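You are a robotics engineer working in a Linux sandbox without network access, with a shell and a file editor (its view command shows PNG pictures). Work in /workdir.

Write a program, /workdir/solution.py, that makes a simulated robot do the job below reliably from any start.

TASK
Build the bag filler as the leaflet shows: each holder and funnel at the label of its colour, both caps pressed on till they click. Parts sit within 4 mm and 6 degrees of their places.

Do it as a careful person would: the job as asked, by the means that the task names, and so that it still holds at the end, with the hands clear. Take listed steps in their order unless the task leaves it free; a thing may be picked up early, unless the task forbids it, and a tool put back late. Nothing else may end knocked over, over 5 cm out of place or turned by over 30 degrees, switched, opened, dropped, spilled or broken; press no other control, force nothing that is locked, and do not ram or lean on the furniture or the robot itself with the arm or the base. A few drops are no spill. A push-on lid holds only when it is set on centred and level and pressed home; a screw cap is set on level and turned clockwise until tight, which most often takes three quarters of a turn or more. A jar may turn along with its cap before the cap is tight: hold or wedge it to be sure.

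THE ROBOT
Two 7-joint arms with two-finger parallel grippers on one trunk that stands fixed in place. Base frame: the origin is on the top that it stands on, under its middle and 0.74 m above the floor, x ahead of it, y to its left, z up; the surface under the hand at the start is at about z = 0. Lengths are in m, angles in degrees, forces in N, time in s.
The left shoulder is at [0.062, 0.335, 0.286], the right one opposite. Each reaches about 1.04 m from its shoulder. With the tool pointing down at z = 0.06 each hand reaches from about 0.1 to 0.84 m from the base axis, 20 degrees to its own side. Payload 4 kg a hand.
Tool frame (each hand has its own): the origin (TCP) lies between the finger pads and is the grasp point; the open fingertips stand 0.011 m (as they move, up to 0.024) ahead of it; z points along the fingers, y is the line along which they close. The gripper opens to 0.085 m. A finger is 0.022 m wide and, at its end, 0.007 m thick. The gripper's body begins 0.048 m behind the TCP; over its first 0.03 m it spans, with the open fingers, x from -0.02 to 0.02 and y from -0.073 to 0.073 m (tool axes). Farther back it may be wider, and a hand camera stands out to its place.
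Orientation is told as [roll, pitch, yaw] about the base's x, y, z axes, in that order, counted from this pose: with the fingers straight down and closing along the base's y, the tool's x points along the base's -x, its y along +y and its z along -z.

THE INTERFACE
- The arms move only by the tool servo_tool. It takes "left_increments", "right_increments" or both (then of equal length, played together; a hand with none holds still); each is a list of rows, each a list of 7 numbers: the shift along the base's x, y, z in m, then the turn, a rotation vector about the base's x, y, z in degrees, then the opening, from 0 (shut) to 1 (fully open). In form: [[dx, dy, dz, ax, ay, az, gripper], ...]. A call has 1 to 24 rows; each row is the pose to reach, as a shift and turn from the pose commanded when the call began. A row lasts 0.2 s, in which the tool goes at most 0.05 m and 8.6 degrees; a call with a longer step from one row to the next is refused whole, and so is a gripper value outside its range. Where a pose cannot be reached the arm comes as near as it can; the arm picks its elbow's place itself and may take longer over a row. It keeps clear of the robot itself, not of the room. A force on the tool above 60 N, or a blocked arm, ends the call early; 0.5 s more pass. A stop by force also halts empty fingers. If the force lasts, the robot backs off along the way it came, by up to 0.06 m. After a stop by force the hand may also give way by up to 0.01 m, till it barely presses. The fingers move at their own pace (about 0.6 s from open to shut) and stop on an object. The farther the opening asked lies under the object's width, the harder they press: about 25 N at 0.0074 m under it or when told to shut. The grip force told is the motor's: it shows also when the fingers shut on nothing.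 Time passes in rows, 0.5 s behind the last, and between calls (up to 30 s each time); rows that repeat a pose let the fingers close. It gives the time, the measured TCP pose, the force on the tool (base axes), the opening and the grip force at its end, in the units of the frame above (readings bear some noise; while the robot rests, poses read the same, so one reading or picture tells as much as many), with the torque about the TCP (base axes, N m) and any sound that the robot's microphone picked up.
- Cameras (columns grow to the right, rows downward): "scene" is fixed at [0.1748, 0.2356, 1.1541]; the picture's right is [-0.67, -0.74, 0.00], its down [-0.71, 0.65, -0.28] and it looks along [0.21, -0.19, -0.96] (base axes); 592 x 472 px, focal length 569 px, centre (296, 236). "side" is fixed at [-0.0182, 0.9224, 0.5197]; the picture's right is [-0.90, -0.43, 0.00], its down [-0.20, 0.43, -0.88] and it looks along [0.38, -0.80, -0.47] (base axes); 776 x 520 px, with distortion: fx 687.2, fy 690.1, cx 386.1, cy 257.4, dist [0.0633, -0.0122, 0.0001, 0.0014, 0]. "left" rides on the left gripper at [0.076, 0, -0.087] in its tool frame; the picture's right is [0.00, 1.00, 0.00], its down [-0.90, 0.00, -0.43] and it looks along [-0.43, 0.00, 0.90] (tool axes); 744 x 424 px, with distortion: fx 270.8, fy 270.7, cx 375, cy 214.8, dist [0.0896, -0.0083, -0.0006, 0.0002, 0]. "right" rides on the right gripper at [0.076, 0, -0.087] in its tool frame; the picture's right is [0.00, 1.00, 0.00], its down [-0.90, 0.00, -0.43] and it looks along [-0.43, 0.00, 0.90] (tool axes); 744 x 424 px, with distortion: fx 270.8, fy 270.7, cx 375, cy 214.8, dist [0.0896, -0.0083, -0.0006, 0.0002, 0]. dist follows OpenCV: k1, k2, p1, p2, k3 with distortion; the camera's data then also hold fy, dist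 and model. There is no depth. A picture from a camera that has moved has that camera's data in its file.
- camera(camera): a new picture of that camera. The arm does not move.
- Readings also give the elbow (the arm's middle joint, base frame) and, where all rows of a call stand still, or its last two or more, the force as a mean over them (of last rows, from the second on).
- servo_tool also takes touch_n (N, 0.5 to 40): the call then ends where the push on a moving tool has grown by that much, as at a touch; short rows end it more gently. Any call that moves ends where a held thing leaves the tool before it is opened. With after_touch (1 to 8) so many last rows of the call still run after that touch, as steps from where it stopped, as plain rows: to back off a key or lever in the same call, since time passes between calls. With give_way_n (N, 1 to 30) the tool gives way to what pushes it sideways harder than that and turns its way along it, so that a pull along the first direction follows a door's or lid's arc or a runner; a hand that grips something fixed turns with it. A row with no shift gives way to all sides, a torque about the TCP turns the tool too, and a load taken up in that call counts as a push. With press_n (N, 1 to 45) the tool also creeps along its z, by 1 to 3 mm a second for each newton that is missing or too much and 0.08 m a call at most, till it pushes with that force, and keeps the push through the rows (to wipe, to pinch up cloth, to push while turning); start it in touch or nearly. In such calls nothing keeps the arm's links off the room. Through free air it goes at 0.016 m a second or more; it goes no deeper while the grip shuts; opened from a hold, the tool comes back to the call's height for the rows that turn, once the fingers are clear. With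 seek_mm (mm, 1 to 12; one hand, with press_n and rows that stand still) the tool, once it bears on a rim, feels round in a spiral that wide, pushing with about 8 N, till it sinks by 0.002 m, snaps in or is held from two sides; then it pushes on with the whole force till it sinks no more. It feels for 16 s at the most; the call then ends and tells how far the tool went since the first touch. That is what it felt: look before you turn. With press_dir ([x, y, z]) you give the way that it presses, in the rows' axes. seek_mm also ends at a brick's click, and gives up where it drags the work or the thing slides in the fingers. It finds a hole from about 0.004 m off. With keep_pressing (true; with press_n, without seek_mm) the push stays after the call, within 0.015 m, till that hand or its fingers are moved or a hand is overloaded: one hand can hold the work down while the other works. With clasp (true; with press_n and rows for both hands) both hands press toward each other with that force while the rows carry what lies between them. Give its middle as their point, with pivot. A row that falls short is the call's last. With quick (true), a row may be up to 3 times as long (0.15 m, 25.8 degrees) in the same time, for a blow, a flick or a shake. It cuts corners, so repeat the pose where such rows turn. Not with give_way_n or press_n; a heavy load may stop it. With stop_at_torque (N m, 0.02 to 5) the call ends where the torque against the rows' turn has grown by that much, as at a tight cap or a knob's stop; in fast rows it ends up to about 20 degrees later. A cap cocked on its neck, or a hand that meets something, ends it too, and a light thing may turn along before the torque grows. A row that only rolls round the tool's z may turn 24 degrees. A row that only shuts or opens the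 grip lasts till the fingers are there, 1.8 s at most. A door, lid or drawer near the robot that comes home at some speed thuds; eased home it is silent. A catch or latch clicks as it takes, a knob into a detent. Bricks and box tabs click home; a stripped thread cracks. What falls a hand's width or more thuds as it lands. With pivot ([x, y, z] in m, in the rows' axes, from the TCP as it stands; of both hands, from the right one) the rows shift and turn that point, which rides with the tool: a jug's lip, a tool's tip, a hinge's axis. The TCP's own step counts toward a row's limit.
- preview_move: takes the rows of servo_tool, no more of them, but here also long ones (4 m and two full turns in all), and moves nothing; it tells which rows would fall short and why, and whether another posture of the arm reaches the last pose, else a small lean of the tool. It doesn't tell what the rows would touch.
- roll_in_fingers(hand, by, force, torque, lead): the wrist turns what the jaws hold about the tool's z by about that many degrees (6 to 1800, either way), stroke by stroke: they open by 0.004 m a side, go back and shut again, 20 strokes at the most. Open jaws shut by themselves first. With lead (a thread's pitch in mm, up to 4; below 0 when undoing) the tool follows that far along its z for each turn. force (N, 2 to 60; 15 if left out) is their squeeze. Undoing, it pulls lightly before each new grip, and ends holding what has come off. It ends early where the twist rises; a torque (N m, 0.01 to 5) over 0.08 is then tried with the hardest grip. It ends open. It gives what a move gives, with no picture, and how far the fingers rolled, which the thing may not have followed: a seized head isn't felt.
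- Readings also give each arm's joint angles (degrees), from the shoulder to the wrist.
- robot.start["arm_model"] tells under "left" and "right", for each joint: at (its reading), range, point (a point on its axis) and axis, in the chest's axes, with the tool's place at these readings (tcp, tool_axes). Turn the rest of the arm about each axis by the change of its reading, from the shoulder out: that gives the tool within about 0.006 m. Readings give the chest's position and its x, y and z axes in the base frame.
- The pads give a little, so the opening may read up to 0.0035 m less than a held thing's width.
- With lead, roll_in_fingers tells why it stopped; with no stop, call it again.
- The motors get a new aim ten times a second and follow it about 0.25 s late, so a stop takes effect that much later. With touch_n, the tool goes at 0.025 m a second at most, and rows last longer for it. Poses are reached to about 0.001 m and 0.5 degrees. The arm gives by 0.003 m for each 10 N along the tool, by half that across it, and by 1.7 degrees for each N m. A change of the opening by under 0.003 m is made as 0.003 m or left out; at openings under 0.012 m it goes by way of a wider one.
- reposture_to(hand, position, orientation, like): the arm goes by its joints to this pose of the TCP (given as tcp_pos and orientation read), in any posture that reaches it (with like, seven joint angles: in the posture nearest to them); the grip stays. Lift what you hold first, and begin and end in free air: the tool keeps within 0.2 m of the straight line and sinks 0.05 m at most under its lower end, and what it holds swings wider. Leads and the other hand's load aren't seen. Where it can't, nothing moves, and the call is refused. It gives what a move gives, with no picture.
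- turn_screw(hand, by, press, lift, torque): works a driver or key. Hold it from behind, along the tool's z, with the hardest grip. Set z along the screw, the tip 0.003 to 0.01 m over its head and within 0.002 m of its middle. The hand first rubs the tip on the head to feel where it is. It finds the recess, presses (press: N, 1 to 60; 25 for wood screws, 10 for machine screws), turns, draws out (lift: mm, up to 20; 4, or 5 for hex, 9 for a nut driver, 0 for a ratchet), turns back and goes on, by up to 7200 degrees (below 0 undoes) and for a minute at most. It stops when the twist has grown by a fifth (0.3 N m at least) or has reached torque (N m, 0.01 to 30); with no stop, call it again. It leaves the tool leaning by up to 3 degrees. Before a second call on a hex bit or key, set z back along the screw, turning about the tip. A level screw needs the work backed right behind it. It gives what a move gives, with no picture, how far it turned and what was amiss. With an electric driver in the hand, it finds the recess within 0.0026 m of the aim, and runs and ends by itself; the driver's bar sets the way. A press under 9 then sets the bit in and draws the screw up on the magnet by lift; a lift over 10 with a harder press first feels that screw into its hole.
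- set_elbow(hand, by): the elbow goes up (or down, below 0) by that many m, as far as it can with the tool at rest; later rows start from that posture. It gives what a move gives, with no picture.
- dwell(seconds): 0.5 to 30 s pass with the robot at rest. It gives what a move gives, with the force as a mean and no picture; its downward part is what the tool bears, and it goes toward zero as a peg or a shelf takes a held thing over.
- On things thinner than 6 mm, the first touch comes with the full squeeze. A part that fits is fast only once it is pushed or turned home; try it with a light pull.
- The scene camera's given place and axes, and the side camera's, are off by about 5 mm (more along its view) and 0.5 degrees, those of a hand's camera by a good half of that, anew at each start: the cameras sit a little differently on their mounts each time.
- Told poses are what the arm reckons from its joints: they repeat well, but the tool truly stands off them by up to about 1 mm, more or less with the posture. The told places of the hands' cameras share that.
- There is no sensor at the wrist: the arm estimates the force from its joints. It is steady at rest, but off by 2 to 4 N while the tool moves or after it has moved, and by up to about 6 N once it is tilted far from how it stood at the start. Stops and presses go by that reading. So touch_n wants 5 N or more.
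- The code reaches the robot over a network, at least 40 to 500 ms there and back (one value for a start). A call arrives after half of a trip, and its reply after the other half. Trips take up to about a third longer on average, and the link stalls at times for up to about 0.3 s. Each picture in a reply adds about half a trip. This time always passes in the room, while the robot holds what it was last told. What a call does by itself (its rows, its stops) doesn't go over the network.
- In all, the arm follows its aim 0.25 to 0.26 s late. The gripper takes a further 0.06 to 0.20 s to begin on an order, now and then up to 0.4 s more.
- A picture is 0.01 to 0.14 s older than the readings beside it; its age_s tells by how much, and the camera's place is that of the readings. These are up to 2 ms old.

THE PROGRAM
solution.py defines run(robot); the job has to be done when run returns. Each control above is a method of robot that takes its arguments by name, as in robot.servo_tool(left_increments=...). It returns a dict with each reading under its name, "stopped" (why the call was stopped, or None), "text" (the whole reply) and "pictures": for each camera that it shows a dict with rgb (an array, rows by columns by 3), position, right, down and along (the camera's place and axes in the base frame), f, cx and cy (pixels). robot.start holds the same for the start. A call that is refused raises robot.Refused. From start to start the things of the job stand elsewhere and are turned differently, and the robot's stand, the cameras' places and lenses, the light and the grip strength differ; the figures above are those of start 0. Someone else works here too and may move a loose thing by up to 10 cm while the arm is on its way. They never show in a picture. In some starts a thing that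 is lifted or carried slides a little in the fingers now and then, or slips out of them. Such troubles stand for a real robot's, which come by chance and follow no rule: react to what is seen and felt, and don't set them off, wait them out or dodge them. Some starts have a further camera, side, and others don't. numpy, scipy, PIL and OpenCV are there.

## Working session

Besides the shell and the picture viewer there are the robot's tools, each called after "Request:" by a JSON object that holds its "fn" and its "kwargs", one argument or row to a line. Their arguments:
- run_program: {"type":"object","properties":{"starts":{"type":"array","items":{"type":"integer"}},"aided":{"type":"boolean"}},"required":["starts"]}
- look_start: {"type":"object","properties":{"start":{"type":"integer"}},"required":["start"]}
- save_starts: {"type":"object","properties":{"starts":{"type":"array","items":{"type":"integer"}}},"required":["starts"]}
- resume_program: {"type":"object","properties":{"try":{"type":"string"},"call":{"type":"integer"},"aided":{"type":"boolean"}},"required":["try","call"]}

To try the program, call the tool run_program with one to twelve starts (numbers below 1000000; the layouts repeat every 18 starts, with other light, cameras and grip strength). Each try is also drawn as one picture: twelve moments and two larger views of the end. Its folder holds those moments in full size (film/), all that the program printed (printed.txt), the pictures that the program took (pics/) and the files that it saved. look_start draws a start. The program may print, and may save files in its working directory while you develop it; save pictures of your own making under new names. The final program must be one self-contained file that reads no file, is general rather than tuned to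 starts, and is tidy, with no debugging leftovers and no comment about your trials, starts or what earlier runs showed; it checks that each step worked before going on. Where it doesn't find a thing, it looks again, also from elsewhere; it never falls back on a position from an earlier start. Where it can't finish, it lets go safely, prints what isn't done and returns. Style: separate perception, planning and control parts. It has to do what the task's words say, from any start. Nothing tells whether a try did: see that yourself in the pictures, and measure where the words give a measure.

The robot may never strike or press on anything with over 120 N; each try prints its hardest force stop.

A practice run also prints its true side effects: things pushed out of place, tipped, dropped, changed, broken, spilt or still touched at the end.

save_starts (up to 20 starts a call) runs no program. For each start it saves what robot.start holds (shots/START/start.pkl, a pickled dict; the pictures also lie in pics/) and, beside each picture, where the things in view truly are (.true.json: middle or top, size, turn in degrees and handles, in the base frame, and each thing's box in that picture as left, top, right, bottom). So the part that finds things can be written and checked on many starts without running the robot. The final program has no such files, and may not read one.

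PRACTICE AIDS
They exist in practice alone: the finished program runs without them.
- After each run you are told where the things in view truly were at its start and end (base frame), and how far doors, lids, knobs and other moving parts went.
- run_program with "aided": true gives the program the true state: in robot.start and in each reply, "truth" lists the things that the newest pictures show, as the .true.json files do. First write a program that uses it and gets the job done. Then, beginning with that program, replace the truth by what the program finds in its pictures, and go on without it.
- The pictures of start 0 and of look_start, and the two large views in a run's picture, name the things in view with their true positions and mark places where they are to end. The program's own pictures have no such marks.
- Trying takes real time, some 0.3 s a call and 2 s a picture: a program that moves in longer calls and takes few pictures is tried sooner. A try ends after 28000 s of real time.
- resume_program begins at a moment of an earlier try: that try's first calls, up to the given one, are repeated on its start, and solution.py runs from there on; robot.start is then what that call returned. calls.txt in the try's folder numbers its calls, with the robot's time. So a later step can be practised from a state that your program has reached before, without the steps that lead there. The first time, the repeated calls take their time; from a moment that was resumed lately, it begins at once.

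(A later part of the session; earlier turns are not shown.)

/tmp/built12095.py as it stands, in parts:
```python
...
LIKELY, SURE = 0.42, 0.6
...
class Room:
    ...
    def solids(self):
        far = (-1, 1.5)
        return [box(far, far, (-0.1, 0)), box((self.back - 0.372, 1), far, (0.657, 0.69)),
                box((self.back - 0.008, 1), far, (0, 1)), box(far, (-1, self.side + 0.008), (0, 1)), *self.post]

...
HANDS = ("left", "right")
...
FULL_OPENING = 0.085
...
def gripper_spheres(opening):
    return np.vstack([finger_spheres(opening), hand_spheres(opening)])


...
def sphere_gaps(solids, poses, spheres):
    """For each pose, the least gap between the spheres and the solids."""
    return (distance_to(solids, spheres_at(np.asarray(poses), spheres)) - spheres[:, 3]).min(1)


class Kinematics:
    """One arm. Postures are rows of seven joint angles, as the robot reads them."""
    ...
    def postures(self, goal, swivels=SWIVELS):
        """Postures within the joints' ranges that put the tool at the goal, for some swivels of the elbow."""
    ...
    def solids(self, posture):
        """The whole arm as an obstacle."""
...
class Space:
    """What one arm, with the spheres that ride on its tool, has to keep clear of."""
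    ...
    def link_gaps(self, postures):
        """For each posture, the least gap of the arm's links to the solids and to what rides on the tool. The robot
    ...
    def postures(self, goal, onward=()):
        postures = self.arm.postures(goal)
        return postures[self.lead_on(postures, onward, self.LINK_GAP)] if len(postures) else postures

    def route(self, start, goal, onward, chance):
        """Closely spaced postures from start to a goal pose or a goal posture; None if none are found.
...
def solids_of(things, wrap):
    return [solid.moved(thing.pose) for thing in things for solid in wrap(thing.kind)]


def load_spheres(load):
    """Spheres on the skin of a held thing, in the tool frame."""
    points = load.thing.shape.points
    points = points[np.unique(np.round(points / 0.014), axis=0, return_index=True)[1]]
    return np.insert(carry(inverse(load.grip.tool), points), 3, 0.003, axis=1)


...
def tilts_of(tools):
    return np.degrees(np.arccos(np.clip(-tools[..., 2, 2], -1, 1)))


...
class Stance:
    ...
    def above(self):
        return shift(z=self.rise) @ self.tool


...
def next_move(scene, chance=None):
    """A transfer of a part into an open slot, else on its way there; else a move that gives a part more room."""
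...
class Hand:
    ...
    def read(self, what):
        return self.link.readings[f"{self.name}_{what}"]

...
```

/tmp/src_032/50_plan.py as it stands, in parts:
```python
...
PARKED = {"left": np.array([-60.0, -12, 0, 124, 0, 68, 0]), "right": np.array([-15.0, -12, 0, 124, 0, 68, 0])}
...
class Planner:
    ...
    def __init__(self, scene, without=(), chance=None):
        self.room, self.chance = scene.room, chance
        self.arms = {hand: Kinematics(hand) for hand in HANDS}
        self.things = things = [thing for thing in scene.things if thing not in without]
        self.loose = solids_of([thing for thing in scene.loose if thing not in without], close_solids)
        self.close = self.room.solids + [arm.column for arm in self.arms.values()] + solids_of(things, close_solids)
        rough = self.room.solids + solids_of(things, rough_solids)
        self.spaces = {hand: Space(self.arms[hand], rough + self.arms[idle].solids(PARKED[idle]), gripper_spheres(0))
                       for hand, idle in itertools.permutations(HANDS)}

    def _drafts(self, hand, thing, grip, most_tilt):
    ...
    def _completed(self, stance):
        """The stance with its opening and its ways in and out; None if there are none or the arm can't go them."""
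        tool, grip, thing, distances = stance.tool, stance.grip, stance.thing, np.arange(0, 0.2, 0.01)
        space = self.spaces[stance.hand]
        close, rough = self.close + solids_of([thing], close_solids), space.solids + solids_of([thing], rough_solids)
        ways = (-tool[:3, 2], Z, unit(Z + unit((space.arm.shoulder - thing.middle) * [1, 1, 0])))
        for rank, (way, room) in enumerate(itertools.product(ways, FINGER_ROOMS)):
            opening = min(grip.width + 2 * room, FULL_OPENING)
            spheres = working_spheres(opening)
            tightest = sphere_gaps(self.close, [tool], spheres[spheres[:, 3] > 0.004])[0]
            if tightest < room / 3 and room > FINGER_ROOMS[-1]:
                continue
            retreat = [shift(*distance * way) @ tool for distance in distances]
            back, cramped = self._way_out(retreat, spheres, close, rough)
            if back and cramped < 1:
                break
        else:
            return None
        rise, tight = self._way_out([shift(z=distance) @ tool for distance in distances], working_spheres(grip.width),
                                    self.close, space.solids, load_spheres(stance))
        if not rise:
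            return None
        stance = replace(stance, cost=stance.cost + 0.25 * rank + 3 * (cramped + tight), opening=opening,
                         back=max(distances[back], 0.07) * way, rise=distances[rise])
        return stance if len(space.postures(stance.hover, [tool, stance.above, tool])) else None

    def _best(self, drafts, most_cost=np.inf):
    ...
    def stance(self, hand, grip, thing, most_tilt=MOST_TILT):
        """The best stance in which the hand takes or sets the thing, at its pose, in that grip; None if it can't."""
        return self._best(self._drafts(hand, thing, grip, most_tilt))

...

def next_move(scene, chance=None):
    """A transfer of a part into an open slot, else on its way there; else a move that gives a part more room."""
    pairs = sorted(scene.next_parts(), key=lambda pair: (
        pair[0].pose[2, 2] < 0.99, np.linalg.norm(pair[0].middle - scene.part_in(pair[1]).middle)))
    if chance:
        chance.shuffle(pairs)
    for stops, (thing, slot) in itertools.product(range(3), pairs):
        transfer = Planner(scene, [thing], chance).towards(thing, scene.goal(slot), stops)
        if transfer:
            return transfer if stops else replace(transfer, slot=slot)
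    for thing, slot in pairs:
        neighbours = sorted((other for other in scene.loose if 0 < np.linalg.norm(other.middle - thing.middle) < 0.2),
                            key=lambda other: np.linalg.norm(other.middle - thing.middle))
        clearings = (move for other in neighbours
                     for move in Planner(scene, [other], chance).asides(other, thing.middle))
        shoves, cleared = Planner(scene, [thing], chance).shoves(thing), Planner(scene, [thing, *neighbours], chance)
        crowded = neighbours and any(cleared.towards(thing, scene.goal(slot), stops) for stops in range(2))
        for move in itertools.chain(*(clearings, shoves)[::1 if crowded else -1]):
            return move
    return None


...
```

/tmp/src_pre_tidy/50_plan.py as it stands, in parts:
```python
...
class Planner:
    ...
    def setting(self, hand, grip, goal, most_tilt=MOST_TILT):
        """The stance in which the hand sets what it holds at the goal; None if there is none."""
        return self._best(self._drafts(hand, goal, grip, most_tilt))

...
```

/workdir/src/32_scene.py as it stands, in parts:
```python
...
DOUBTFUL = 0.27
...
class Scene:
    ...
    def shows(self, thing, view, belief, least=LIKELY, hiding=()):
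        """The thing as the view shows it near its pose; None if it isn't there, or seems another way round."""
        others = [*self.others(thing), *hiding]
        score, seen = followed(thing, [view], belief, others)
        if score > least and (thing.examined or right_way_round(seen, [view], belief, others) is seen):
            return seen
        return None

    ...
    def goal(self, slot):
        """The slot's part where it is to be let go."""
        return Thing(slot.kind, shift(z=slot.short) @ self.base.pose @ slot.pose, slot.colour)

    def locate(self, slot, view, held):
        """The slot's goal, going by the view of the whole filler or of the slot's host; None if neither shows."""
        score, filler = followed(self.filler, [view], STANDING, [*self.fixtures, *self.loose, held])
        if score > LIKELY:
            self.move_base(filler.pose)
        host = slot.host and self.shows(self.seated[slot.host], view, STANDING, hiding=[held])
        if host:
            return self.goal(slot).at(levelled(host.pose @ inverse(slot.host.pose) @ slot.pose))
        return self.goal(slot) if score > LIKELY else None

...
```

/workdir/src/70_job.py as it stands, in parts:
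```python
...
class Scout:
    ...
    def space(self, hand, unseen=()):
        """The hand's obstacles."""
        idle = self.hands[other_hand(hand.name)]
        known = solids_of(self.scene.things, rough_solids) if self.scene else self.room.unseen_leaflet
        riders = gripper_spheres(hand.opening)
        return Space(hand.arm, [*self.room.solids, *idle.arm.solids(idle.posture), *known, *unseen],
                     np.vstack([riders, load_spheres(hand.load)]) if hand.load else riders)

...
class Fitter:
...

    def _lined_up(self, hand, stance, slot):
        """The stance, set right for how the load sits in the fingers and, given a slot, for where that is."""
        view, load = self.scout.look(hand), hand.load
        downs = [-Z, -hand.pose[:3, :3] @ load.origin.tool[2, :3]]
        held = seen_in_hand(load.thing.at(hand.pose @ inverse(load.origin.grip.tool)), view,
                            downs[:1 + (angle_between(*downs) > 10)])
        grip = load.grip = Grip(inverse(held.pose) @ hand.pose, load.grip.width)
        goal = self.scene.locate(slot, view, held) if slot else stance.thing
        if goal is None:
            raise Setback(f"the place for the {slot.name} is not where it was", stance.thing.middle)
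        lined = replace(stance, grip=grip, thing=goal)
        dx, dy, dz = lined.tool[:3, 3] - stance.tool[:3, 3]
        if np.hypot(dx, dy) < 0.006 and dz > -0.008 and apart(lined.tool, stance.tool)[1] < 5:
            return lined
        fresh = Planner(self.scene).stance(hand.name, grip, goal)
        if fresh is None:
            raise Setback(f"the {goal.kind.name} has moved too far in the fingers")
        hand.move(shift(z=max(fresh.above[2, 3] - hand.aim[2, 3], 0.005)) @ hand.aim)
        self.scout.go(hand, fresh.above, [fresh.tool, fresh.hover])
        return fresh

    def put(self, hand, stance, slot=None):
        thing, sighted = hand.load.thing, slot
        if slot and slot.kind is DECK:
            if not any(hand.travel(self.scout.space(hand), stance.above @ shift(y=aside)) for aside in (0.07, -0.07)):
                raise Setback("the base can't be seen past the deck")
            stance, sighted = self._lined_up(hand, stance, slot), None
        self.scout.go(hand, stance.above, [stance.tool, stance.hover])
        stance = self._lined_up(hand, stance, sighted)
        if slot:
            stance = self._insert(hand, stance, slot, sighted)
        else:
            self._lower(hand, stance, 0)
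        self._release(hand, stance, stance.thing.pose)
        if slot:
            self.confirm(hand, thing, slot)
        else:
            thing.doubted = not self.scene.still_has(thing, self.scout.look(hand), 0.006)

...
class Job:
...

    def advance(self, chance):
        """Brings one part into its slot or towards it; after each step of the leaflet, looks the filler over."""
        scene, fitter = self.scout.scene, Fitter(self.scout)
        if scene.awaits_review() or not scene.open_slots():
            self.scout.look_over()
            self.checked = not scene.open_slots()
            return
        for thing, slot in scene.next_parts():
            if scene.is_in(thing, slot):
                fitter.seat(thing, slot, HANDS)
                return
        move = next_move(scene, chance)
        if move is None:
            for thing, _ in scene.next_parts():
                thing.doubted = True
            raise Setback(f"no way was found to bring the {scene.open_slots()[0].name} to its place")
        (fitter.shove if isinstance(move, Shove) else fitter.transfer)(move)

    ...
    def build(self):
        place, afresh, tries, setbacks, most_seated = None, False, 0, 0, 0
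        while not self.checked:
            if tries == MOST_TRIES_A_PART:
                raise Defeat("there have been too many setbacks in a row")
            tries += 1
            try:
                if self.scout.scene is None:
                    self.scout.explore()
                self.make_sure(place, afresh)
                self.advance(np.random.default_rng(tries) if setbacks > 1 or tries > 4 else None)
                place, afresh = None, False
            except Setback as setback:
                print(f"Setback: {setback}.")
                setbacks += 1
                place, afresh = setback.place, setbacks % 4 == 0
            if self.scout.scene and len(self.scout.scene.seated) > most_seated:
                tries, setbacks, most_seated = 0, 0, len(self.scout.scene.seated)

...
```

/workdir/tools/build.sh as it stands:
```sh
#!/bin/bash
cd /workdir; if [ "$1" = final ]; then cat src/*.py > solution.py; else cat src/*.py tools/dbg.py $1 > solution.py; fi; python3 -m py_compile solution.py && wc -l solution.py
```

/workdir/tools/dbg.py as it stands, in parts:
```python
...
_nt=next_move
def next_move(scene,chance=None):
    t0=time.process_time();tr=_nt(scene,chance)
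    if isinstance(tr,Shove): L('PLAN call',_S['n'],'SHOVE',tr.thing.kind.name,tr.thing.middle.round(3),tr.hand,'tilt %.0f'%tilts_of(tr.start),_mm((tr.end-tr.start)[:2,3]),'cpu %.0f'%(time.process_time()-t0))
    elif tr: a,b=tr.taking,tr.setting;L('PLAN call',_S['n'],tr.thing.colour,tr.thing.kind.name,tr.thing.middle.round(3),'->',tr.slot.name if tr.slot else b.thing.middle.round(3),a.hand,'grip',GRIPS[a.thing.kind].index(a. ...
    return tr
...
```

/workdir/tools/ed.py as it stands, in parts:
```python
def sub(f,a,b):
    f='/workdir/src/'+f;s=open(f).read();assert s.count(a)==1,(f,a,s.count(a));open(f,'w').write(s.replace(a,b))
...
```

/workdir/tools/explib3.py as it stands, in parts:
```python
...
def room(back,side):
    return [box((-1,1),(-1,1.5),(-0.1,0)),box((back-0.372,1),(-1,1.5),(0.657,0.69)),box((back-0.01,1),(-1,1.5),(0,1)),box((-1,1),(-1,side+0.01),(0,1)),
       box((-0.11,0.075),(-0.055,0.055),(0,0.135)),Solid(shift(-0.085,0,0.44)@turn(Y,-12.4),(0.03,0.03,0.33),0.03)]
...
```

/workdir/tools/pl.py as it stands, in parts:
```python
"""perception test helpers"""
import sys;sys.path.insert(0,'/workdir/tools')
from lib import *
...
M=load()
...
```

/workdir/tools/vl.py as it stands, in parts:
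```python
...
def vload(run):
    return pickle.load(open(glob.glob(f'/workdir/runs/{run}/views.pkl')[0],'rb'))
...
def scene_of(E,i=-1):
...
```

```bash
cd /workdir; sed -n 268,292p runs/035_start56/log.txt | cut -c1-200; echo ...; sed -n 433,468p runs/035_start56/log.txt | cut -c1-200; echo; echo 54; sed -n 764,800p runs/035_start54/log.txt | cut -c1-200; sed -n 886,910p runs/035_start54/log.txt | cut -c1-200; sed -n 950,975p runs/035_start54/log.txt | cut -c1-200
```

```text
   230 servo l 3  t507 [321.3, 246.4, 179.1] F [-2.4, 0.9, 1.3] w 10.9  
DROPPED upright [321.3, 246.4, 179.1]
   231 servo l 2  t508 [321.3, 246.4, 179.1] F [-2.3, 0.8, 1.4] w 10.9  
   232 LOOK l view 47 _lined_up
      inhand upright 0.38 moved [0.0, 0.2, -11.6] 0.0 err[-4.5, -7.9, 19.9] tilt 0.5/8 dyaw 3.2
      followed base 0.78 moved [-0.0, 0.0, -0.1] 0.1 err[-0.2, 0.3, 1.3] tilt 0.1/0 dyaw 0.2
   233 servo l 2  t510 [322.5, 245.9, 170.2] F [-0.8, 0.6, 14.5] w 12.1  
   234 servo l 2  t511 [319.4, 245.4, 173.6] F [0.8, -0.1, 2.4] w 10.0  
SETBACK the left arm has met something
   235 servo l 8 {'touch_n': 12.0} t514 [319.5, 245.7, 203.8] F [-0.5, -0.3, 0.4] w 10.0  
      lowered mean z 192 -> 185 15 17
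   236 servo l 16  t518 [369.6, 450.3, 180.2] F [0.0, 0.8, -0.7] w 10.0  
   237 LOOK l view 48 _lined_up
      inhand upright 0.25 moved [0.7, -0.2, -0.4] 0.0 err[-2.6, 0.1, 23.2] tilt 0.2/1 dyaw 6.0
   238 servo l 2  t520 [369.2, 450.1, 185.7] F [-0.8, 0.9, -1.1] w 10.0  
      lowered mean z 174 -> 172 2 2
   239 servo l 2  t521 [368.7, 450.9, 170.1] F [-0.6, 0.2, 0.1] w 10.0  
   240 servo l 3  t522 [377.5, 452.8, 163.0] F [-1.1, -1.1, 58.8] w 10.4  
   241 servo l 3  t524 [369.0, 450.8, 163.5] F [3.8, -0.7, 43.5] w 10.0  
SETBACK the left arm has met something
      lowered mean z 188 -> 184 3 4
   242 servo l 4  t525 [360.5, 448.0, 179.5] F [-0.4, 0.5, 0.9] w 10.0  
   243 repos l 0  t526 [368.6, 451.3, 199.5] F [-0.6, 1.1, 1.0] w 10.0  
   244 servo l 24 {'touch_n': 6.0} t529 [369.3, 451.2, 164.2] F [-1.5, -0.6, 0.2] w 10.0 TOUCH 
   245 servo l 2  t530 [369.3, 451.2, 164.1] F [-2.4, -0.2, 0.3] w 32.0  
...
PLAN call 352 brown upright [0.26  0.656 0.006] -> second upright left grip 5 tilts 30/60 cpu 1 MB 351 real 837
   353 servo l 24  t879 [320.2, 614.9, 67.4] F [1.1, 0.4, 0.0] w 78.0  
   354 servo l 11  t882 [336.5, 655.4, 84.7] F [1.8, 0.1, 0.8] w 78.0  
   355 servo l 2  t883 [336.5, 655.6, 84.9] F [1.8, 0.1, 0.8] w 78.0  
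   356 LOOK l view 78 take
      followed upright 0.82 moved [-0.6, 0.3, 0.0] 0.2 err[-1.6, 0.6, 0.1] tilt 90.1/90 dyaw -40.2
   357 servo l 2  t884 [336.1, 656.5, 84.8] F [1.5, 0.5, 1.3] w 78.0  
   358 servo l 15 {'touch_n': 6.0} t888 [300.2, 656.1, 24.8] F [0.5, 1.3, 0.7] w 78.0  
   359 LOOK l view 79 _grasp
      followed upright 0.81 moved [0.3, -0.1, -0.1] 0.1 err[-1.2, 0.4, 0.1] tilt 89.9/90 dyaw 55.4
   360 servo l 2  t891 [300.3, 656.3, 25.2] F [0.7, 1.6, 0.2] w 58.0  
   361 servo l 5 {'touch_n': 12.0} t892 [300.6, 656.3, 36.9] F [-0.2, 1.9, 0.7] w 58.0  
   362 servo l 3  t894 [300.7, 656.0, 64.9] F [1.1, -0.6, 1.0] w 58.0  
SETBACK the left arm found no way
   363 servo l 8 {'touch_n': 12.0} t896 [300.7, 656.4, 95.0] F [0.8, 0.2, 0.1] w 58.0  
      lowered mean z 75 -> 66 3 4
   364 servo l 4  t898 [300.4, 656.6, 65.5] F [-0.1, 0.3, 1.3] w 58.0  
   365 LOOK l view 80 _lined_up
      inhand upright 0.78 moved [0.1, -0.2, -0.2] 0.1 err[-1.0, 0.4, 0.1] tilt 89.7/90 dyaw -11.8
   366 servo l 3  t900 [299.9, 656.3, 31.5] F [2.2, 0.5, 2.9] w 58.0  
   367 servo l 10 {'touch_n': 6.0} t902 [299.8, 656.5, 25.4] F [0.8, 0.9, 3.4] w 58.0 TOUCH 
   368 servo l 2  t903 [299.8, 656.5, 25.3] F [0.9, 1.2, 2.6] w 78.0  
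   369 servo l 5 {'touch_n': 12.0} t905 [310.2, 656.1, 42.7] F [-2.0, -1.1, 0.7] w 78.0  
   370 servo l 4  t906 [334.5, 655.8, 85.8] F [1.4, 0.7, 1.6] w 78.0  
   371 LOOK l view 81 put
      followed upright 0.83 moved [-0.7, 0.2, 0.1] 0.1 err[-1.0, 0.6, 0.1] tilt 89.9/90 dyaw 48.3
   372 servo l 14  t911 [252.7, 676.6, 77.7] F [-0.4, -0.4, 1.6] w 78.0  
   373 LOOK l view 82 views_from
   374 servo l 16  t915 [238.4, 652.2, 77.4] F [0.9, -1.0, 1.6] w 78.0  
   375 LOOK l view 83 views_from
   376 servo l 16  t919 [264.3, 635.7, 78.0] F [0.3, 0.4, 2.1] w 78.0  
   377 LOOK l view 84 views_from
   378 servo l 16  t924 [280.3, 659.6, 78.3] F [-2.0, 0.5, 1.7] w 78.0  
   379 LOOK l view 85 views_from
IDENT upright True 4 views [0.259 0.656 0.006] sup 0.80 err[-0.6, 0.4, 0.2] tilt 90.3/90 dyaw 18.7 cpu 2
REVISE 4 views cpu 0 gone [] new [] missing []

54
PLAN call 616 black cap [0.162 0.083 0.012] -> second cap left grip 2 tilts 27/60 cpu 1 MB 312 real 982
   617 servo l 5  t1555 [184.7, 98.7, 90.1] F [0.3, 0.8, -0.5] w 14.5  
   618 repos l 0  t1557 [185.3, 98.8, 89.4] F [0.1, 0.5, 0.6] w 14.5  
   619 servo l 4  t1559 [220.8, 96.4, 129.1] F [-0.9, 1.2, -1.1] w 14.5  
   620 servo l 2  t1560 [220.8, 96.4, 129.2] F [-1.0, 1.3, -1.0] w 42.3  
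   621 LOOK l view 141 take
      followed cap 0.57 moved [0.5, -0.1, -0.0] 0.5 err[1.4, -0.9, 0.9] tilt 85.9/86
   622 servo l 2  t1562 [221.9, 95.8, 129.1] F [-0.9, 0.6, -0.9] w 42.3  
   623 servo l 24 {'touch_n': 6.0} t1568 [171.3, 85.6, 30.7] F [0.3, 0.6, 1.1] w 42.3  
   624 LOOK l view 142 _grasp
      followed cap 0.58 moved [0.3, 0.1, -0.0] 0.6 err[1.7, -0.8, 0.9] tilt 85.8/86
   625 servo l 2  t1570 [171.4, 85.4, 30.9] F [-0.3, 0.5, 1.3] w 23.2  
   626 servo l 4 {'touch_n': 12.0} t1572 [171.7, 85.5, 43.4] F [0.2, 1.0, -0.3] w 23.2  
   627 servo l 5  t1574 [172.7, 84.8, 111.9] F [-0.2, 0.7, -1.0] w 23.2  
      lowered mean z 238 -> 189 34 67
   628 servo l 12  t1578 [230.0, 77.0, 150.9] F [0.4, 0.9, -1.3] w 23.2  
   629 repos l 0  t1580 [230.5, 76.9, 150.2] F [0.4, 0.9, -0.6] w 23.2  
   630 servo l 5  t1582 [242.7, 73.0, 203.8] F [-0.1, 1.1, -1.9] w 23.2  
   631 repos l 0  t1584 [243.3, 72.7, 203.4] F [0.2, 0.1, 0.3] w 23.2  
   632 servo l 18  t1588 [198.6, -22.5, 198.8] F [-0.6, 3.8, 1.1] w 23.2  
   633 LOOK l view 143 _lined_up
      inhand cap 0.52 moved [0.6, 0.4, -0.3] 0.0 err[0.8, -0.3, 1.5] tilt 0.3/2
      followed base 0.58 moved [-1.8, -1.4, 0.0] 0.7 err[-0.7, -1.9, 1.1] tilt 0.2/0 dyaw 0.2
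   634 servo l 3  t1591 [196.0, -26.8, 171.8] F [0.0, 2.9, 2.0] w 23.2  
   635 LOOK l view 144 _lined_up
      inhand cap 0.48 moved [0.2, -0.1, -0.0] 0.0 err[0.9, -0.1, 1.8] tilt 0.2/2
      followed base 0.4 moved [2.4, 2.4, -0.0] 0.4 err[1.7, 0.6, 1.1] tilt 0.2/0 dyaw -0.2
SETBACK the place for the second cap is not where it was
   636 servo l 8 {'touch_n': 12.0} t1595 [196.0, -26.1, 201.6] F [-0.4, 3.8, 0.0] w 23.2  
      lowered mean z 206 -> 145 36 87
   637 servo l 18  t1600 [206.8, 90.4, 178.9] F [0.0, 1.0, -0.8] w 23.2  
   638 repos l 0  t1602 [206.7, 90.8, 178.5] F [-0.6, 1.4, 0.6] w 23.2  
   639 servo l 18  t1606 [171.9, 84.8, 110.6] F [-0.5, 0.3, 0.5] w 23.2  
   640 LOOK l view 145 _lined_up
      inhand cap 0.57 moved [-0.4, -0.4, 1.0] 0.0 err[0.5, -0.2, 0.7] tilt 85.7/86
   641 servo l 5  t1609 [172.0, 85.6, 35.9] F [0.4, 0.8, 0.4] w 23.2  
   642 servo l 10 {'touch_n': 6.0} t1611 [172.1, 85.0, 30.2] F [-0.4, 1.3, 1.3] w 22.9 TOUCH 
PLAN call 721 black cap [0.163 0.081 0.012] -> second cap right grip 0 tilts 26/60 cpu 1 MB 389 real 1108
   722 servo l 16  t1786 [287.0, 409.1, 219.8] F [-1.1, -0.2, -1.2] w 42.9  
   723 repos l 0  t1788 [287.7, 409.0, 219.6] F [-0.4, 0.0, -0.1] w 42.9  
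   724 servo l 7  t1790 [162.9, 506.0, 270.0] F [-0.9, -0.2, -0.9] w 42.9  
   725 servo r 24  t1797 [332.1, -135.0, 231.9] F [0.0, -2.2, 0.3] w 14.5  
   726 servo r 11  t1800 [272.1, -5.7, 196.3] F [-0.2, -0.4, -1.4] w 14.5  
   727 repos r 0  t1802 [272.6, -6.4, 195.2] F [-0.6, -1.1, 0.3] w 14.5  
   728 servo r 12  t1805 [195.9, 99.0, 90.5] F [-1.2, -1.0, 0.5] w 14.5  
   729 servo r 2  t1806 [195.9, 99.0, 90.7] F [-1.2, -1.0, 0.7] w 42.3  
   730 LOOK r view 172 take
      followed cap 0.65 moved [0.2, -0.1, -0.0] 0.2 err[0.7, -1.0, 1.0] tilt 85.7/86
      followed upright 0.81 moved [1.1, 2.8, -0.0] 0.7 err[0.6, -0.3, -0.1] tilt 0.1/0 dyaw -0.4
   731 servo r 2  t1808 [196.0, 99.0, 91.6] F [-0.6, -0.3, 0.2] w 42.3  
   732 servo r 16 {'touch_n': 6.0} t1812 [168.7, 84.4, 27.8] F [1.1, -1.1, 0.1] w 42.3  
   733 LOOK r view 173 _grasp
      followed cap 0.76 moved [-0.6, 0.4, -0.0] 0.1 err[0.1, -0.6, 0.9] tilt 85.7/86
   734 servo r 2  t1815 [168.8, 84.6, 28.0] F [1.3, -1.1, 0.0] w 22.3  
   735 servo r 5 {'touch_n': 12.0} t1816 [168.8, 84.3, 40.2] F [-0.4, 0.2, -1.3] w 22.3  
   736 servo r 3  t1818 [167.8, 84.7, 67.8] F [-1.4, -0.2, -0.4] w 22.3  
      lowered mean z 156 -> 121 64 86
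   737 servo r 24  t1824 [96.8, 114.2, 56.9] F [0.1, -2.8, 0.6] w 14.8 the held thing left the tool 
SETBACK the cap has slipped out of the right hand
   738 servo r 4  t1826 [96.9, 114.0, 136.9] F [-0.7, -1.4, -0.8] w 15.1  
   739 servo r 24  t1832 [301.3, -290.8, 268.0] F [-0.3, -1.9, 3.6] w 15.1  
   740 servo r 4  t1833 [267.2, -367.2, 269.8] F [1.1, -1.5, -0.8] w 15.1  
IDENT cap True 4 views [0.093 0.018 0.011] sup 0.63 err[0.2, -1.4, 0.4] tilt 89.5/86 cpu 3
REVISE 7 views cpu 0 gone [] new [] missing []
PLAN call 776 SHOVE cap [0.093 0.018 0.011] right tilt 40 [14.2, -53.1] cpu 5
   777 servo l 9  t1923 [286.8, 216.6, 187.3] F [-0.3, 0.0, -1.2] w 42.9  
   778 repos l 0  t1926 [286.5, 216.5, 187.4] F [-1.6, -0.6, -0.8] w 42.9  
   779 servo l 13  t1929 [163.1, 506.5, 270.6] F [0.8, -0.4, -0.9] w 42.9  
   780 servo r 2  t1931 [257.4, -380.9, 269.9] F [0.8, -0.5, -0.4] w 0.0  
   781 servo r 20  t1936 [302.7, -81.8, 229.9] F [1.2, -1.2, 1.8] w 0.0  
   782 repos r 0  t1938 [303.5, -82.6, 229.8] F [-0.8, -2.9, -1.6] w 0.0  
   783 servo r 14  t1942 [125.5, 103.8, 96.8] F [0.5, 0.6, -0.7] w 0.0  
   784 servo r 2  t1943 [125.4, 103.7, 97.6] F [0.6, 0.4, -0.7] w 0.0  
   785 servo r 20 {'touch_n': 6.0} t1948 [96.2, 53.5, 28.2] F [2.7, -0.4, 0.6] w 0.0  
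   786 servo r 13 {'touch_n': 9.0} t1951 [110.6, 1.0, 28.7] F [0.9, 0.6, 0.0] w 0.0  
   787 servo r 12 {'touch_n': 12.0} t1954 [96.1, 53.5, 29.0] F [1.6, 0.1, -1.3] w 0.0  
   788 servo r 6  t1956 [125.3, 103.2, 98.1] F [-0.5, -1.6, 1.8] w 0.0  
   789 servo r 14  t1960 [126.2, 19.6, 134.4] F [1.2, -1.6, 0.0] w 0.0  
   790 repos r 0  t1963 [127.4, 19.5, 133.5] F [-0.2, -2.0, -0.1] w 0.0  
   791 servo r 18  t1967 [113.3, -41.9, 146.2] F [-0.7, -1.6, 0.4] w 0.0  
   792 LOOK r view 181 views_from
   793 servo r 9  t1970 [112.7, -42.7, 145.3] F [0.2, -1.6, 0.8] w 0.0  
   794 repos r 0  t1972 [114.0, -42.4, 144.2] F [1.2, -1.9, 0.1] w 0.0  
   795 servo r 7  t1974 [113.1, -41.9, 143.9] F [-0.1, -2.2, 1.1] w 0.0  
   796 repos r 0  t1975 [114.4, -41.9, 143.4] F [-0.2, -0.1, 0.6] w 0.0  
   797 servo r 6  t1977 [113.9, -41.2, 143.4] F [-1.0, -0.1, 0.1] w 0.0  
   798 repos r 0  t1978 [114.6, -41.3, 142.7] F [-0.1, 0.1, -0.1] w 0.0  
   799 servo r 5  t1980 [113.7, -40.6, 143.5] F [1.0, -0.6, 0.3] w 0.0  
```

```bash
cd /workdir; export OMP_NUM_THREADS=1; cat > tools/t_b.py <<'E'
from vl import *
E=vload('035_start56')
s=scene_of(E,79)
print(s.room,[x.name for x in s.seated])
tr=M.next_move(s)
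print(tr.taking.hand,M.tilts_of(tr.taking.tool),M.tilts_of(tr.setting.tool),tr.setting.above.round(3),tr.setting.rise,tr.setting.cost)
q=E[80]['q']['left'];arm=M.Kinematics('left');idle=M.Kinematics('right')
s.loose.remove(tr.thing)
for name,riders in (('shut',M.gripper_spheres(0)),('58',M.gripper_spheres(0.058)),('load',np.vstack([M.gripper_spheres(0.058),M.load_spheres(tr.taking)]))):
    sp=M.Space(arm,[*s.room.solids,*idle.solids(E[80]['q']['right']),*M.solids_of(s.things,M.rough_solids)],riders)
    st=tr.setting
    P=arm.postures(st.above)
    print(name,'goal gap',M.sphere_gaps(sp.solids,[st.above],riders).round(3),'ends',len(sp.postures(st.above,[st.tool,st.hover])),'hover ends',len(sp.postures(st.hover,[st.tool,st.above,st.tool])),sp.link_gaps(P).round(3))
    print(P.round())
    print([sp.route(q,st.above,[st.tool,st.hover],np.random.default_rng(k)) is not None for k in range(3)])
E
cd tools; python3 t_b.py
```

```text
Room(back=np.float64(0.6725000000000001), side=np.float64(-0.6495000000000001)) ['yellow holder', 'green holder', 'red holder', 'first upright']
left 30.07112106606316 60.12044822297862 [[-0.038 -0.996 -0.075  0.299]
 [-0.497  0.084 -0.864 -0.01 ]
 [ 0.867  0.005 -0.498  0.167]
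 [ 0.     0.     0.     1.   ]] 0.05 3.957493793231005
shut goal gap [0.072] ends 0 hover ends 2 [0.044 0.044]
[[-32.  76. -84. 138. 113.  18. -32.]
 [145. -76.  96. 141. 114.  18. -32.]]
[False, False, False]
58 goal gap [0.072] ends 0 hover ends 2 [0.044 0.044]
[[-32.  76. -84. 138. 113.  18. -32.]
 [145. -76.  96. 141. 114.  18. -32.]]
[False, False, False]
load goal gap [0.025] ends 0 hover ends 2 [0.044 0.044]
[[-32.  76. -84. 138. 113.  18. -32.]
 [145. -76.  96. 141. 114.  18. -32.]]
[False, False, False]
```

```bash
cd /workdir; export OMP_NUM_THREADS=1; python3 - <<'E'
import sys;sys.path.insert(0,'/workdir/tools')
from ed import *
sub('50_plan.py','''        return stance if len(space.postures(stance.hover, [tool, stance.above, tool])) else None
''','''        runs = [stance.hover, tool, stance.above], [stance.above, tool, stance.hover]
        return stance if all(len(space.postures(first, onward)) for first, *onward in runs) else None
''')
sub('50_plan.py','''        self.spaces = {hand: Space(self.arms[hand], rough + self.arms[idle].solids(PARKED[idle]), gripper_spheres(0))
                       for hand, idle in itertools.permutations(HANDS)}
''','''        self.spaces = {hand: Space(self.arms[hand], rough + self.arms[idle].solids(PARKED[idle]),
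                                   gripper_spheres(FULL_OPENING)) for hand, idle in itertools.permutations(HANDS)}
''')
sub('50_plan.py','''def next_move(scene, chance=None):
    """A transfer of a part into an open slot, else on its way there; else a move that gives a part more room."""
''','''def next_move(scene, chance=None, detour=False):
    """A transfer of a part into an open slot, else on its way there; else a move that gives a part more room.
    With a detour, a part is first set down elsewhere even where it seems that it could go straight to its slot."""
''')
sub('50_plan.py','itertools.product(range(3), pairs)','itertools.product((1, 0, 2) if detour else (0, 1, 2), pairs)')
sub('70_job.py','def advance(self, chance):','def advance(self, chance, detour):')
sub('70_job.py','move = next_move(scene, chance)','move = next_move(scene, chance, detour)')
sub('70_job.py','''                self.advance(np.random.default_rng(tries) if setbacks > 1 or tries > 4 else None)
''','''                chance = np.random.default_rng(tries) if setbacks > 1 or tries > 4 else None
                self.advance(chance, detour=setbacks > 3 and tries % 3 == 0)
''')
sub('32_scene.py','''    def locate(self, slot, view, held):
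        """The slot's goal, going by the view of the whole filler or of the slot's host; None if neither shows."""
''','''    def locate(self, slot, view, held, least):
        """The slot's goal, going by the view of the whole filler or of the slot's host; None if neither shows."""
''')
sub('32_scene.py','return self.goal(slot) if score > LIKELY else None','return self.goal(slot) if score > least else None')
sub('70_job.py','def _lined_up(self, hand, stance, slot):','def _lined_up(self, hand, stance, slot, least=LIKELY):')
sub('70_job.py','self.scene.locate(slot, view, held) if','self.scene.locate(slot, view, held, least) if')
sub('70_job.py','''            stance = self._lined_up(hand, stance, sighted)
            slide''','''            stance = self._lined_up(hand, stance, sighted, DOUBTFUL)
            slide''')
s=open('/workdir/tools/dbg.py').read()
s=s.replace("def next_move(scene,chance=None):","def next_move(scene,chance=None,detour=False):").replace("tr=_nt(scene,chance)","tr=_nt(scene,chance,detour)")
open('/workdir/tools/dbg.py','w').write(s)
E
awk 'length>120{print FILENAME":"FNR}' src/*.py; cd tools; python3 t_b.py; cat t_plan.py; grep -h "followed base" ../runs/03[2-5]*/log.txt | awk '{print $3}' | sort -n | uniq -c | head -20 | tr '\n' ' '
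```

```text
Room(back=np.float64(0.6725000000000001), side=np.float64(-0.6495000000000001)) ['yellow holder', 'green holder', 'red holder', 'first upright']
left 30.07112106606316 59.999999999999986 [[ 0.5   -0.     0.866  0.241]
 [-0.    -1.    -0.     0.656]
 [ 0.866  0.    -0.5    0.151]
 [ 0.     0.     0.     1.   ]] 0.04 3.938629840449573
shut goal gap [0.072] ends 6 hover ends 6 [0.044 0.044 0.044 0.044 0.044 0.044]
[[-131.   46.  -36.  127.  -55.   42.  152.]
 [-141.   54.  -52.  126.  -38.   31.  135.]
 [-147.   64.  -66.  126.  -10.   25.  107.]
 [  30.  -64.  114.  129.  -10.   25.  108.]
 [-150.   78.  -80.  126.   33.   28.   63.]
 [  26.  -78.   99.  129.   33.   28.   63.]]
[True, True, True]
58 goal gap [0.072] ends 6 hover ends 6 [0.044 0.044 0.044 0.044 0.044 0.044]
[[-131.   46.  -36.  127.  -55.   42.  152.]
 [-141.   54.  -52.  126.  -38.   31.  135.]
 [-147.   64.  -66.  126.  -10.   25.  107.]
 [  30.  -64.  114.  129.  -10.   25.  108.]
 [-150.   78.  -80.  126.   33.   28.   63.]
 [  26.  -78.   99.  129.   33.   28.   63.]]
[True, True, True]
load goal gap [0.037] ends 6 hover ends 6 [0.044 0.044 0.044 0.044 0.044 0.044]
[[-131.   46.  -36.  127.  -55.   42.  152.]
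 [-141.   54.  -52.  126.  -38.   31.  135.]
 [-147.   64.  -66.  126.  -10.   25.  107.]
 [  30.  -64.  114.  129.  -10.   25.  108.]
 [-150.   78.  -80.  126.   33.   28.   63.]
 [  26.  -78.   99.  129.   33.   28.   63.]]
[True, True, True]
from t_find2 import *
def scene_of(s):
    d=pickle.load(open(f'/workdir/view/scene{s}.pkl','rb'))
    K={k.name:k for k in vars(M).values() if isinstance(k,M.Kind)};things=[M.Thing(K[n],p,c) for n,p,c in d['things']]
    sc=M.Scene.__new__(M.Scene);sc.room=M.Room(*d['room']);sc.base=things[0];sc.steps=M.leaflet_steps(M.COLOURS);sc.slots=[x for st in sc.steps for x in st]
    sc.fixtures=[t for t in things if t.kind in (*M.BOARDS,M.LEAFLET)];sc.loose=[M.rested(t) for t in things[1:] if t not in sc.fixtures];sc.seated={}
    return sc
def desc(tr):
    a,b=tr.taking,tr.setting;return f"{a.hand[0]}{M.GRIPS[a.thing.kind].index(a.grip)//24}:{M.tilts_of(a.tool):.0f}/{M.tilts_of(b.tool):.0f}"+(f" o{(a.opening-a.grip.width)*500:.0f}/{(b.opening-a.grip.width)*500:.0f}" if min(a.opening,b.opening)-a.grip.width<0.019 else '')
if __name__=='__main__':
  for s in map(int,sys.argv[1:]):
    sc=scene_of(s);out=[];T0=time.time()
    for t in sc.loose:
        if (t.kind is M.CAP and t.pose[2,2]<-0.5): t.pose=M.shift(*t.middle[:2],0.008)
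    for i in range(25):
        if not sc.open_slots(): break
        t0=time.time();tr=M.next_move(sc)
        if not tr: out.append('FAIL '+sc.open_slots()[0].name);break
        thing=tr.thing;tilt=M.angle_between(thing.pose[:3,2],M.Z);txt=desc(tr);thing.pose=tr.setting.thing.pose
        if tr.slot: sc.loose.remove(thing);sc.seated[tr.slot]=thing
        else: txt+=f'>{thing.middle[:2].round(2)}t{M.angle_between(thing.pose[:3,2],M.Z):.0f}'
        if txt[2:]!=':0/0' or time.time()-t0>3: out.append(f"{thing.kind.name[0]}{thing.colour[:1]}[{tilt:.0f}] {txt}"+(f' {time.time()-t0:.0f}s' if time.time()-t0>3 else ''))
    print('==',s,f'{time.time()-T0:.0f}s',' | '.join(out),flush=True)
      1 0.14       1 0.4       1 0.58       1 0.59       4 0.61       3 0.62      11 0.63       6 0.64       8 0.65       9 0.66      11 0.67      22 0.68       7 0.69      10 0.7      13 0.71      10 0.72      10 0.73      19 0.74      22 0.75      16 0.76 
```

```bash
cd /workdir/tools; export OMP_NUM_THREADS=1; L="0 1 2 3 4 5 6 7 8 9 10 11 12 13 14 15 16 17"; time python3 t_plan.py $L > /tmp/new.txt 2>&1; SRC=/tmp/src_024 python3 t_plan.py $L > /tmp/old.txt 2>&1; grep -c FAIL /tmp/new.txt /tmp/old.txt; diff <(sed -E 's/ [0-9]+s//g' /tmp/old.txt) <(sed -E 's/ [0-9]+s//g' /tmp/new.txt) | cut -c1-330
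```

```text
Still running in the background as job /tmp/bash_jobs.1000/32b42e86c86f (pid 12428).
real	6m9.088s
user	6m6.584s
sys	0m2.319s
```

```bash
cat /tmp/bash_jobs.1000/32b42e86c86f/stdout
```

```text
/tmp/new.txt:0
/tmp/old.txt:0
1,3c1,3
< == 0 hg[12] l0:9/15 | hr[15] r0:30/45 | cb[0] l2:30/30 | sw[0] r0:15/15 | sw[0] r0:15/15
< == 1 cb[0] l1:15/15 | sw[0] r0:15/15
< == 2 hr[0] r0:15/15 | cb[23] l1:23/0 | sw[0] l0:15/15 | sw[0] r0:15/15 | sw[97] r1:8/9>[ 0.42 -0.45]t96 | sw[96] l3:51/45
---
> == 0 hg[12] r0:21/30 | hr[15] r0:30/45 | cb[0] l2:30/30 | sw[0] r0:15/15 | sw[0] r0:15/15
> == 1 hr[0] l0:15/15 | cb[0] l1:15/15 | sw[0] r0:15/15
> == 2 hg[0] l0:15/15 | hr[0] r0:15/15 | cb[23] l1:23/0 | sw[0] l0:15/15 | sw[0] r0:15/15 | sw[97] r1:8/9>[ 0.42 -0.45]t96 | sw[96] l3:51/45
7c7
< == 6 hg[13] l0:11/15 | hr[16] r0:29/45
---
> == 6 hg[13] r0:23/30 | hr[16] r0:29/45
12c12
< == 11 hg[0] r0:15/15 | hr[0] r3:15/15 | cb[0] l1:15/15 | sw[0] r0:15/15 | sw[0] r0:15/15 | sw[97] r5:38/38>[0.2  0.02]t96 | sw[96] l3:37/60
---
> == 11 hg[0] r0:15/15 | hr[0] r3:15/15 | cb[0] l1:15/15 | sw[0] r0:15/15 | sw[0] r0:15/15 | sw[97] r5:38/38>[ 0.37 -0.54]t96 | sw[96] r1:7/7>[ 0.37 -0.54]t96 | sw[96] r3:37/60
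14c14
< == 13 hg[0] l0:15/15 | sw[0] r0:15/15>[ 0.4 -0.5]t0 | hr[13] r3:35/45 | cb[0] l1:15/15 | fr[77] r4:17/60>[ 0.29 -0.03]t0 | sw[0] r0:15/15 | sw[0] r0:15/15 | sw[0] r0:15/15
---
> == 13 hg[0] r0:30/30 | sw[0] r0:15/15>[ 0.4 -0.5]t0 | hr[13] r3:35/45 | cb[0] l1:15/15 | fr[77] r4:17/60>[ 0.29 -0.03]t0 | sw[0] r0:15/15 | sw[0] r0:15/15 | sw[0] r0:15/15
17c17
< == 16 hg[4] l0:4/0 | hr[0] r3:15/15 | d[0] l0:0/0 o6/10 | sw[0] l0:15/15 | sw[0] l0:30/30
---
> == 16 hg[4] l0:4/0 | hr[0] r3:15/15 | d[0] l0:0/0 o6/10 | sw[0] l0:15/15 | sw[0] r0:30/30
```

```bash
cd /workdir; export OMP_NUM_THREADS=1; tools/build.sh final; python3 tools/unused.py; python3 -m pyflakes solution.py 2>&1 | head; awk 'length>120' solution.py | wc -l; cp solution.py /tmp/final_b.py; rm -rf /tmp/src_036; cp -r src /tmp/src_036; diff /tmp/final_a.py solution.py | grep '^>' | cut -c1-125
```

```text
2761 solution.py
unused []
attrs only stored set()
unused local flat_guesses {'score'}
unused local judge {'good'}
python3.13: No module named pyflakes
0
>         self.forget([thing for thing, _ in self.next_parts()])
>     def unseen(self):
>         """The space in which the missing parts may be: on the table or on the filler. A deck may lean on anything."""
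>         heights = [(UPRIGHT if kind is DECK else kind).shape.high[2] for kind, _ in self.missing()]
>         if not heights:
>             return []
>         top = max([BASE.shape.high[2]] + [slot.pose[2, 3] + slot.kind.shape.high[2] for slot in self.seated])
>         on_filler = box((-0.17, 0.17), (-0.06, 0.06), (0, top + 0.04)).moved(self.base.pose)
>         return [*self.room.unseen(max(heights)), on_filler]
> 
>     def locate(self, slot, view, held, least):
>         return self.goal(slot) if score > least else None
>         """Forgets the parts that the views show to be gone, and looks in them for all that are missing.
>         The deck comes first: as long as it isn't found, it may be what hides the others."""
>         for kinds in (LARGEST_FIRST[:1], LARGEST_FIRST[1:]):
>             if not self.missing()[DECK, ""]:
>                 self.forget([thing for thing in self.things if thing.kind in kinds and self.is_gone(thing, views)])
>             for kind, colour in [sort for kind in kinds for sort in self.missing() if sort[0] is kind]:
>                 self.seek(kind, colour, views, anyhow)
> 
>     def forget(self, things):
>         self.loose = [thing for thing in self.loose if thing not in things]
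>         self.seated = {slot: part for slot, part in self.seated.items() if part not in things}
> 
>     def seek(self, kind, colour, views, anyhow):
>         """Looks for the missing parts of one sort: if asked, in their slots and however they have tumbled."""
>         for slot in self.slots if anyhow else []:
>             if slot not in self.seated and (slot.kind, slot.colour) == (kind, colour) and self.missing()[kind, colour]:
>         count = self.missing()[kind, colour]
>         if count:
>                 find_loose(kind, colour, count, views, self.things, self.room, anyhow)
> POSTURE_PLAY = 6
>     LINK_RADII = np.array([0.076, 0.052, 0.052, 0.052, 0.055, 0.055, 0.05, 0.046, 0.045, 0.045, 0.045])
>         spheres = [shoulder + share * (elbow - shoulder) for share in (0, 0.25, 0.5, 0.75)]
>         radii = self.LINK_RADII[0], *self.LINK_RADII[1:] + 0.015
>         balls = [*zip(middles[0], radii), *zip(carry(tools[0], hand[:, :3]), hand[:, 3] + 0.02)]
>     LINK_GAP, LEAST_LINK_GAP = 0.022, 0.013
>         """For each posture, the least gap of the arm's links to the solids and to what rides on the tool. The robot
>         would keep its hand off its shoulder by itself, but by a swing of the elbow that takes no heed of the room."""
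>         tools, middles = self.arm.links(postures)
>         gaps = distance_to(self.solids, middles)
>         to_riders = np.linalg.norm(spheres_at(tools, self.riders)[:, None] - middles[:, :4, None], axis=3)
>         gaps[:, :4] = np.minimum(gaps[:, :4], (to_riders - self.riders[:, 3]).min(2))
>         return (gaps - self.arm.LINK_RADII).min(1)
>         """For each posture, the gap of each sphere that rides on the tool."""
>         points = spheres_at(self.arm.chain(postures)[0], self.riders)
>         return distance_to([*self.solids, self.arm.column], points, 0.08) - self.riders[:, 3]
>     def route(self, start, goal, onward, chance):
>         """Closely spaced postures from start to a goal pose or a goal posture; None if none are found.
>         The robot takes up a posture only roughly, so one close to where it stands is no remedy for a bad one."""
>             if len(run) == len(line) and self.lead_on(run[-1:], onward, self.LINK_GAP * 0.8)[0] \
>             if are_near(self.arm.tool(start), goal, 0.004, 2.0):
>                 ends = ends[np.abs(ends - start).max(1) > POSTURE_PLAY]
>         corners = len(ends) and self._search(start, ends, chance)
>         floor = np.minimum(self.link_gaps(planned) - 0.004, self.LEAST_LINK_GAP)
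>         self.spaces = {hand: Space(self.arms[hand], rough + self.arms[idle].solids(PARKED[idle]),
>                                    gripper_spheres(FULL_OPENING)) for hand, idle in itertools.permutations(HANDS)}
>         runs = [stance.hover, tool, stance.above], [stance.above, tool, stance.hover]
>         return stance if all(len(space.postures(first, onward)) for first, *onward in runs) else None
> def next_move(scene, chance=None, detour=False):
>     """A transfer of a part into an open slot, else on its way there; else a move that gives a part more room.
>     With a detour, a part is first set down elsewhere even where it seems that it could go straight to its slot."""
>     for stops, (thing, slot) in itertools.product((1, 0, 2) if detour else (0, 1, 2), pairs):
>         self.load, self.snapped, self.chance = None, False, np.random.default_rng(0)
>             kept = arrived() if done == len(route) else np.abs(self.posture - route[done - 1]).max() <= POSTURE_PLAY
>             if not (kept and count) and not self.reposture(route[done - 1]):
>             route = space.route(self.posture, goal, onward, self.chance)
>         self.room = read_room([self.look(hand) for hand in self.hands.values()])
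>         """The hand's obstacles, and the space in which missing parts may be; the hand first rises out of that."""
>         unseen = self.scene.unseen() if self.scene else self.room.unseen(UPRIGHT.shape.high[2])
>         rises = [shift(z=rise) @ hand.aim for rise in np.arange(0, 0.3, 0.01)]
>         clear = np.argmax(sphere_gaps(unseen, rises, gripper_spheres(hand.opening)) > 0)
>         if clear:
>             hand.travel(self.space(hand), shift(z=0.02) @ rises[clear])
>         return self.space(hand, unseen)
>         views = self.views_of(place * [1, 1, 0], (0.25, 0.29, 0.33, 0.38, 0.43), (-75, 0, 75))
>     def _lined_up(self, hand, stance, slot, least=LIKELY):
>         goal = self.scene.locate(slot, view, held, least) if slot else stance.thing
>             stance = self._lined_up(hand, stance, sighted, DOUBTFUL)
>     def advance(self, chance, detour):
>         move = next_move(scene, chance, detour)
>                 chance = np.random.default_rng(tries) if setbacks > 1 or tries > 4 else None
>                 self.advance(chance, detour=setbacks > 3 and tries % 3 == 0)
```

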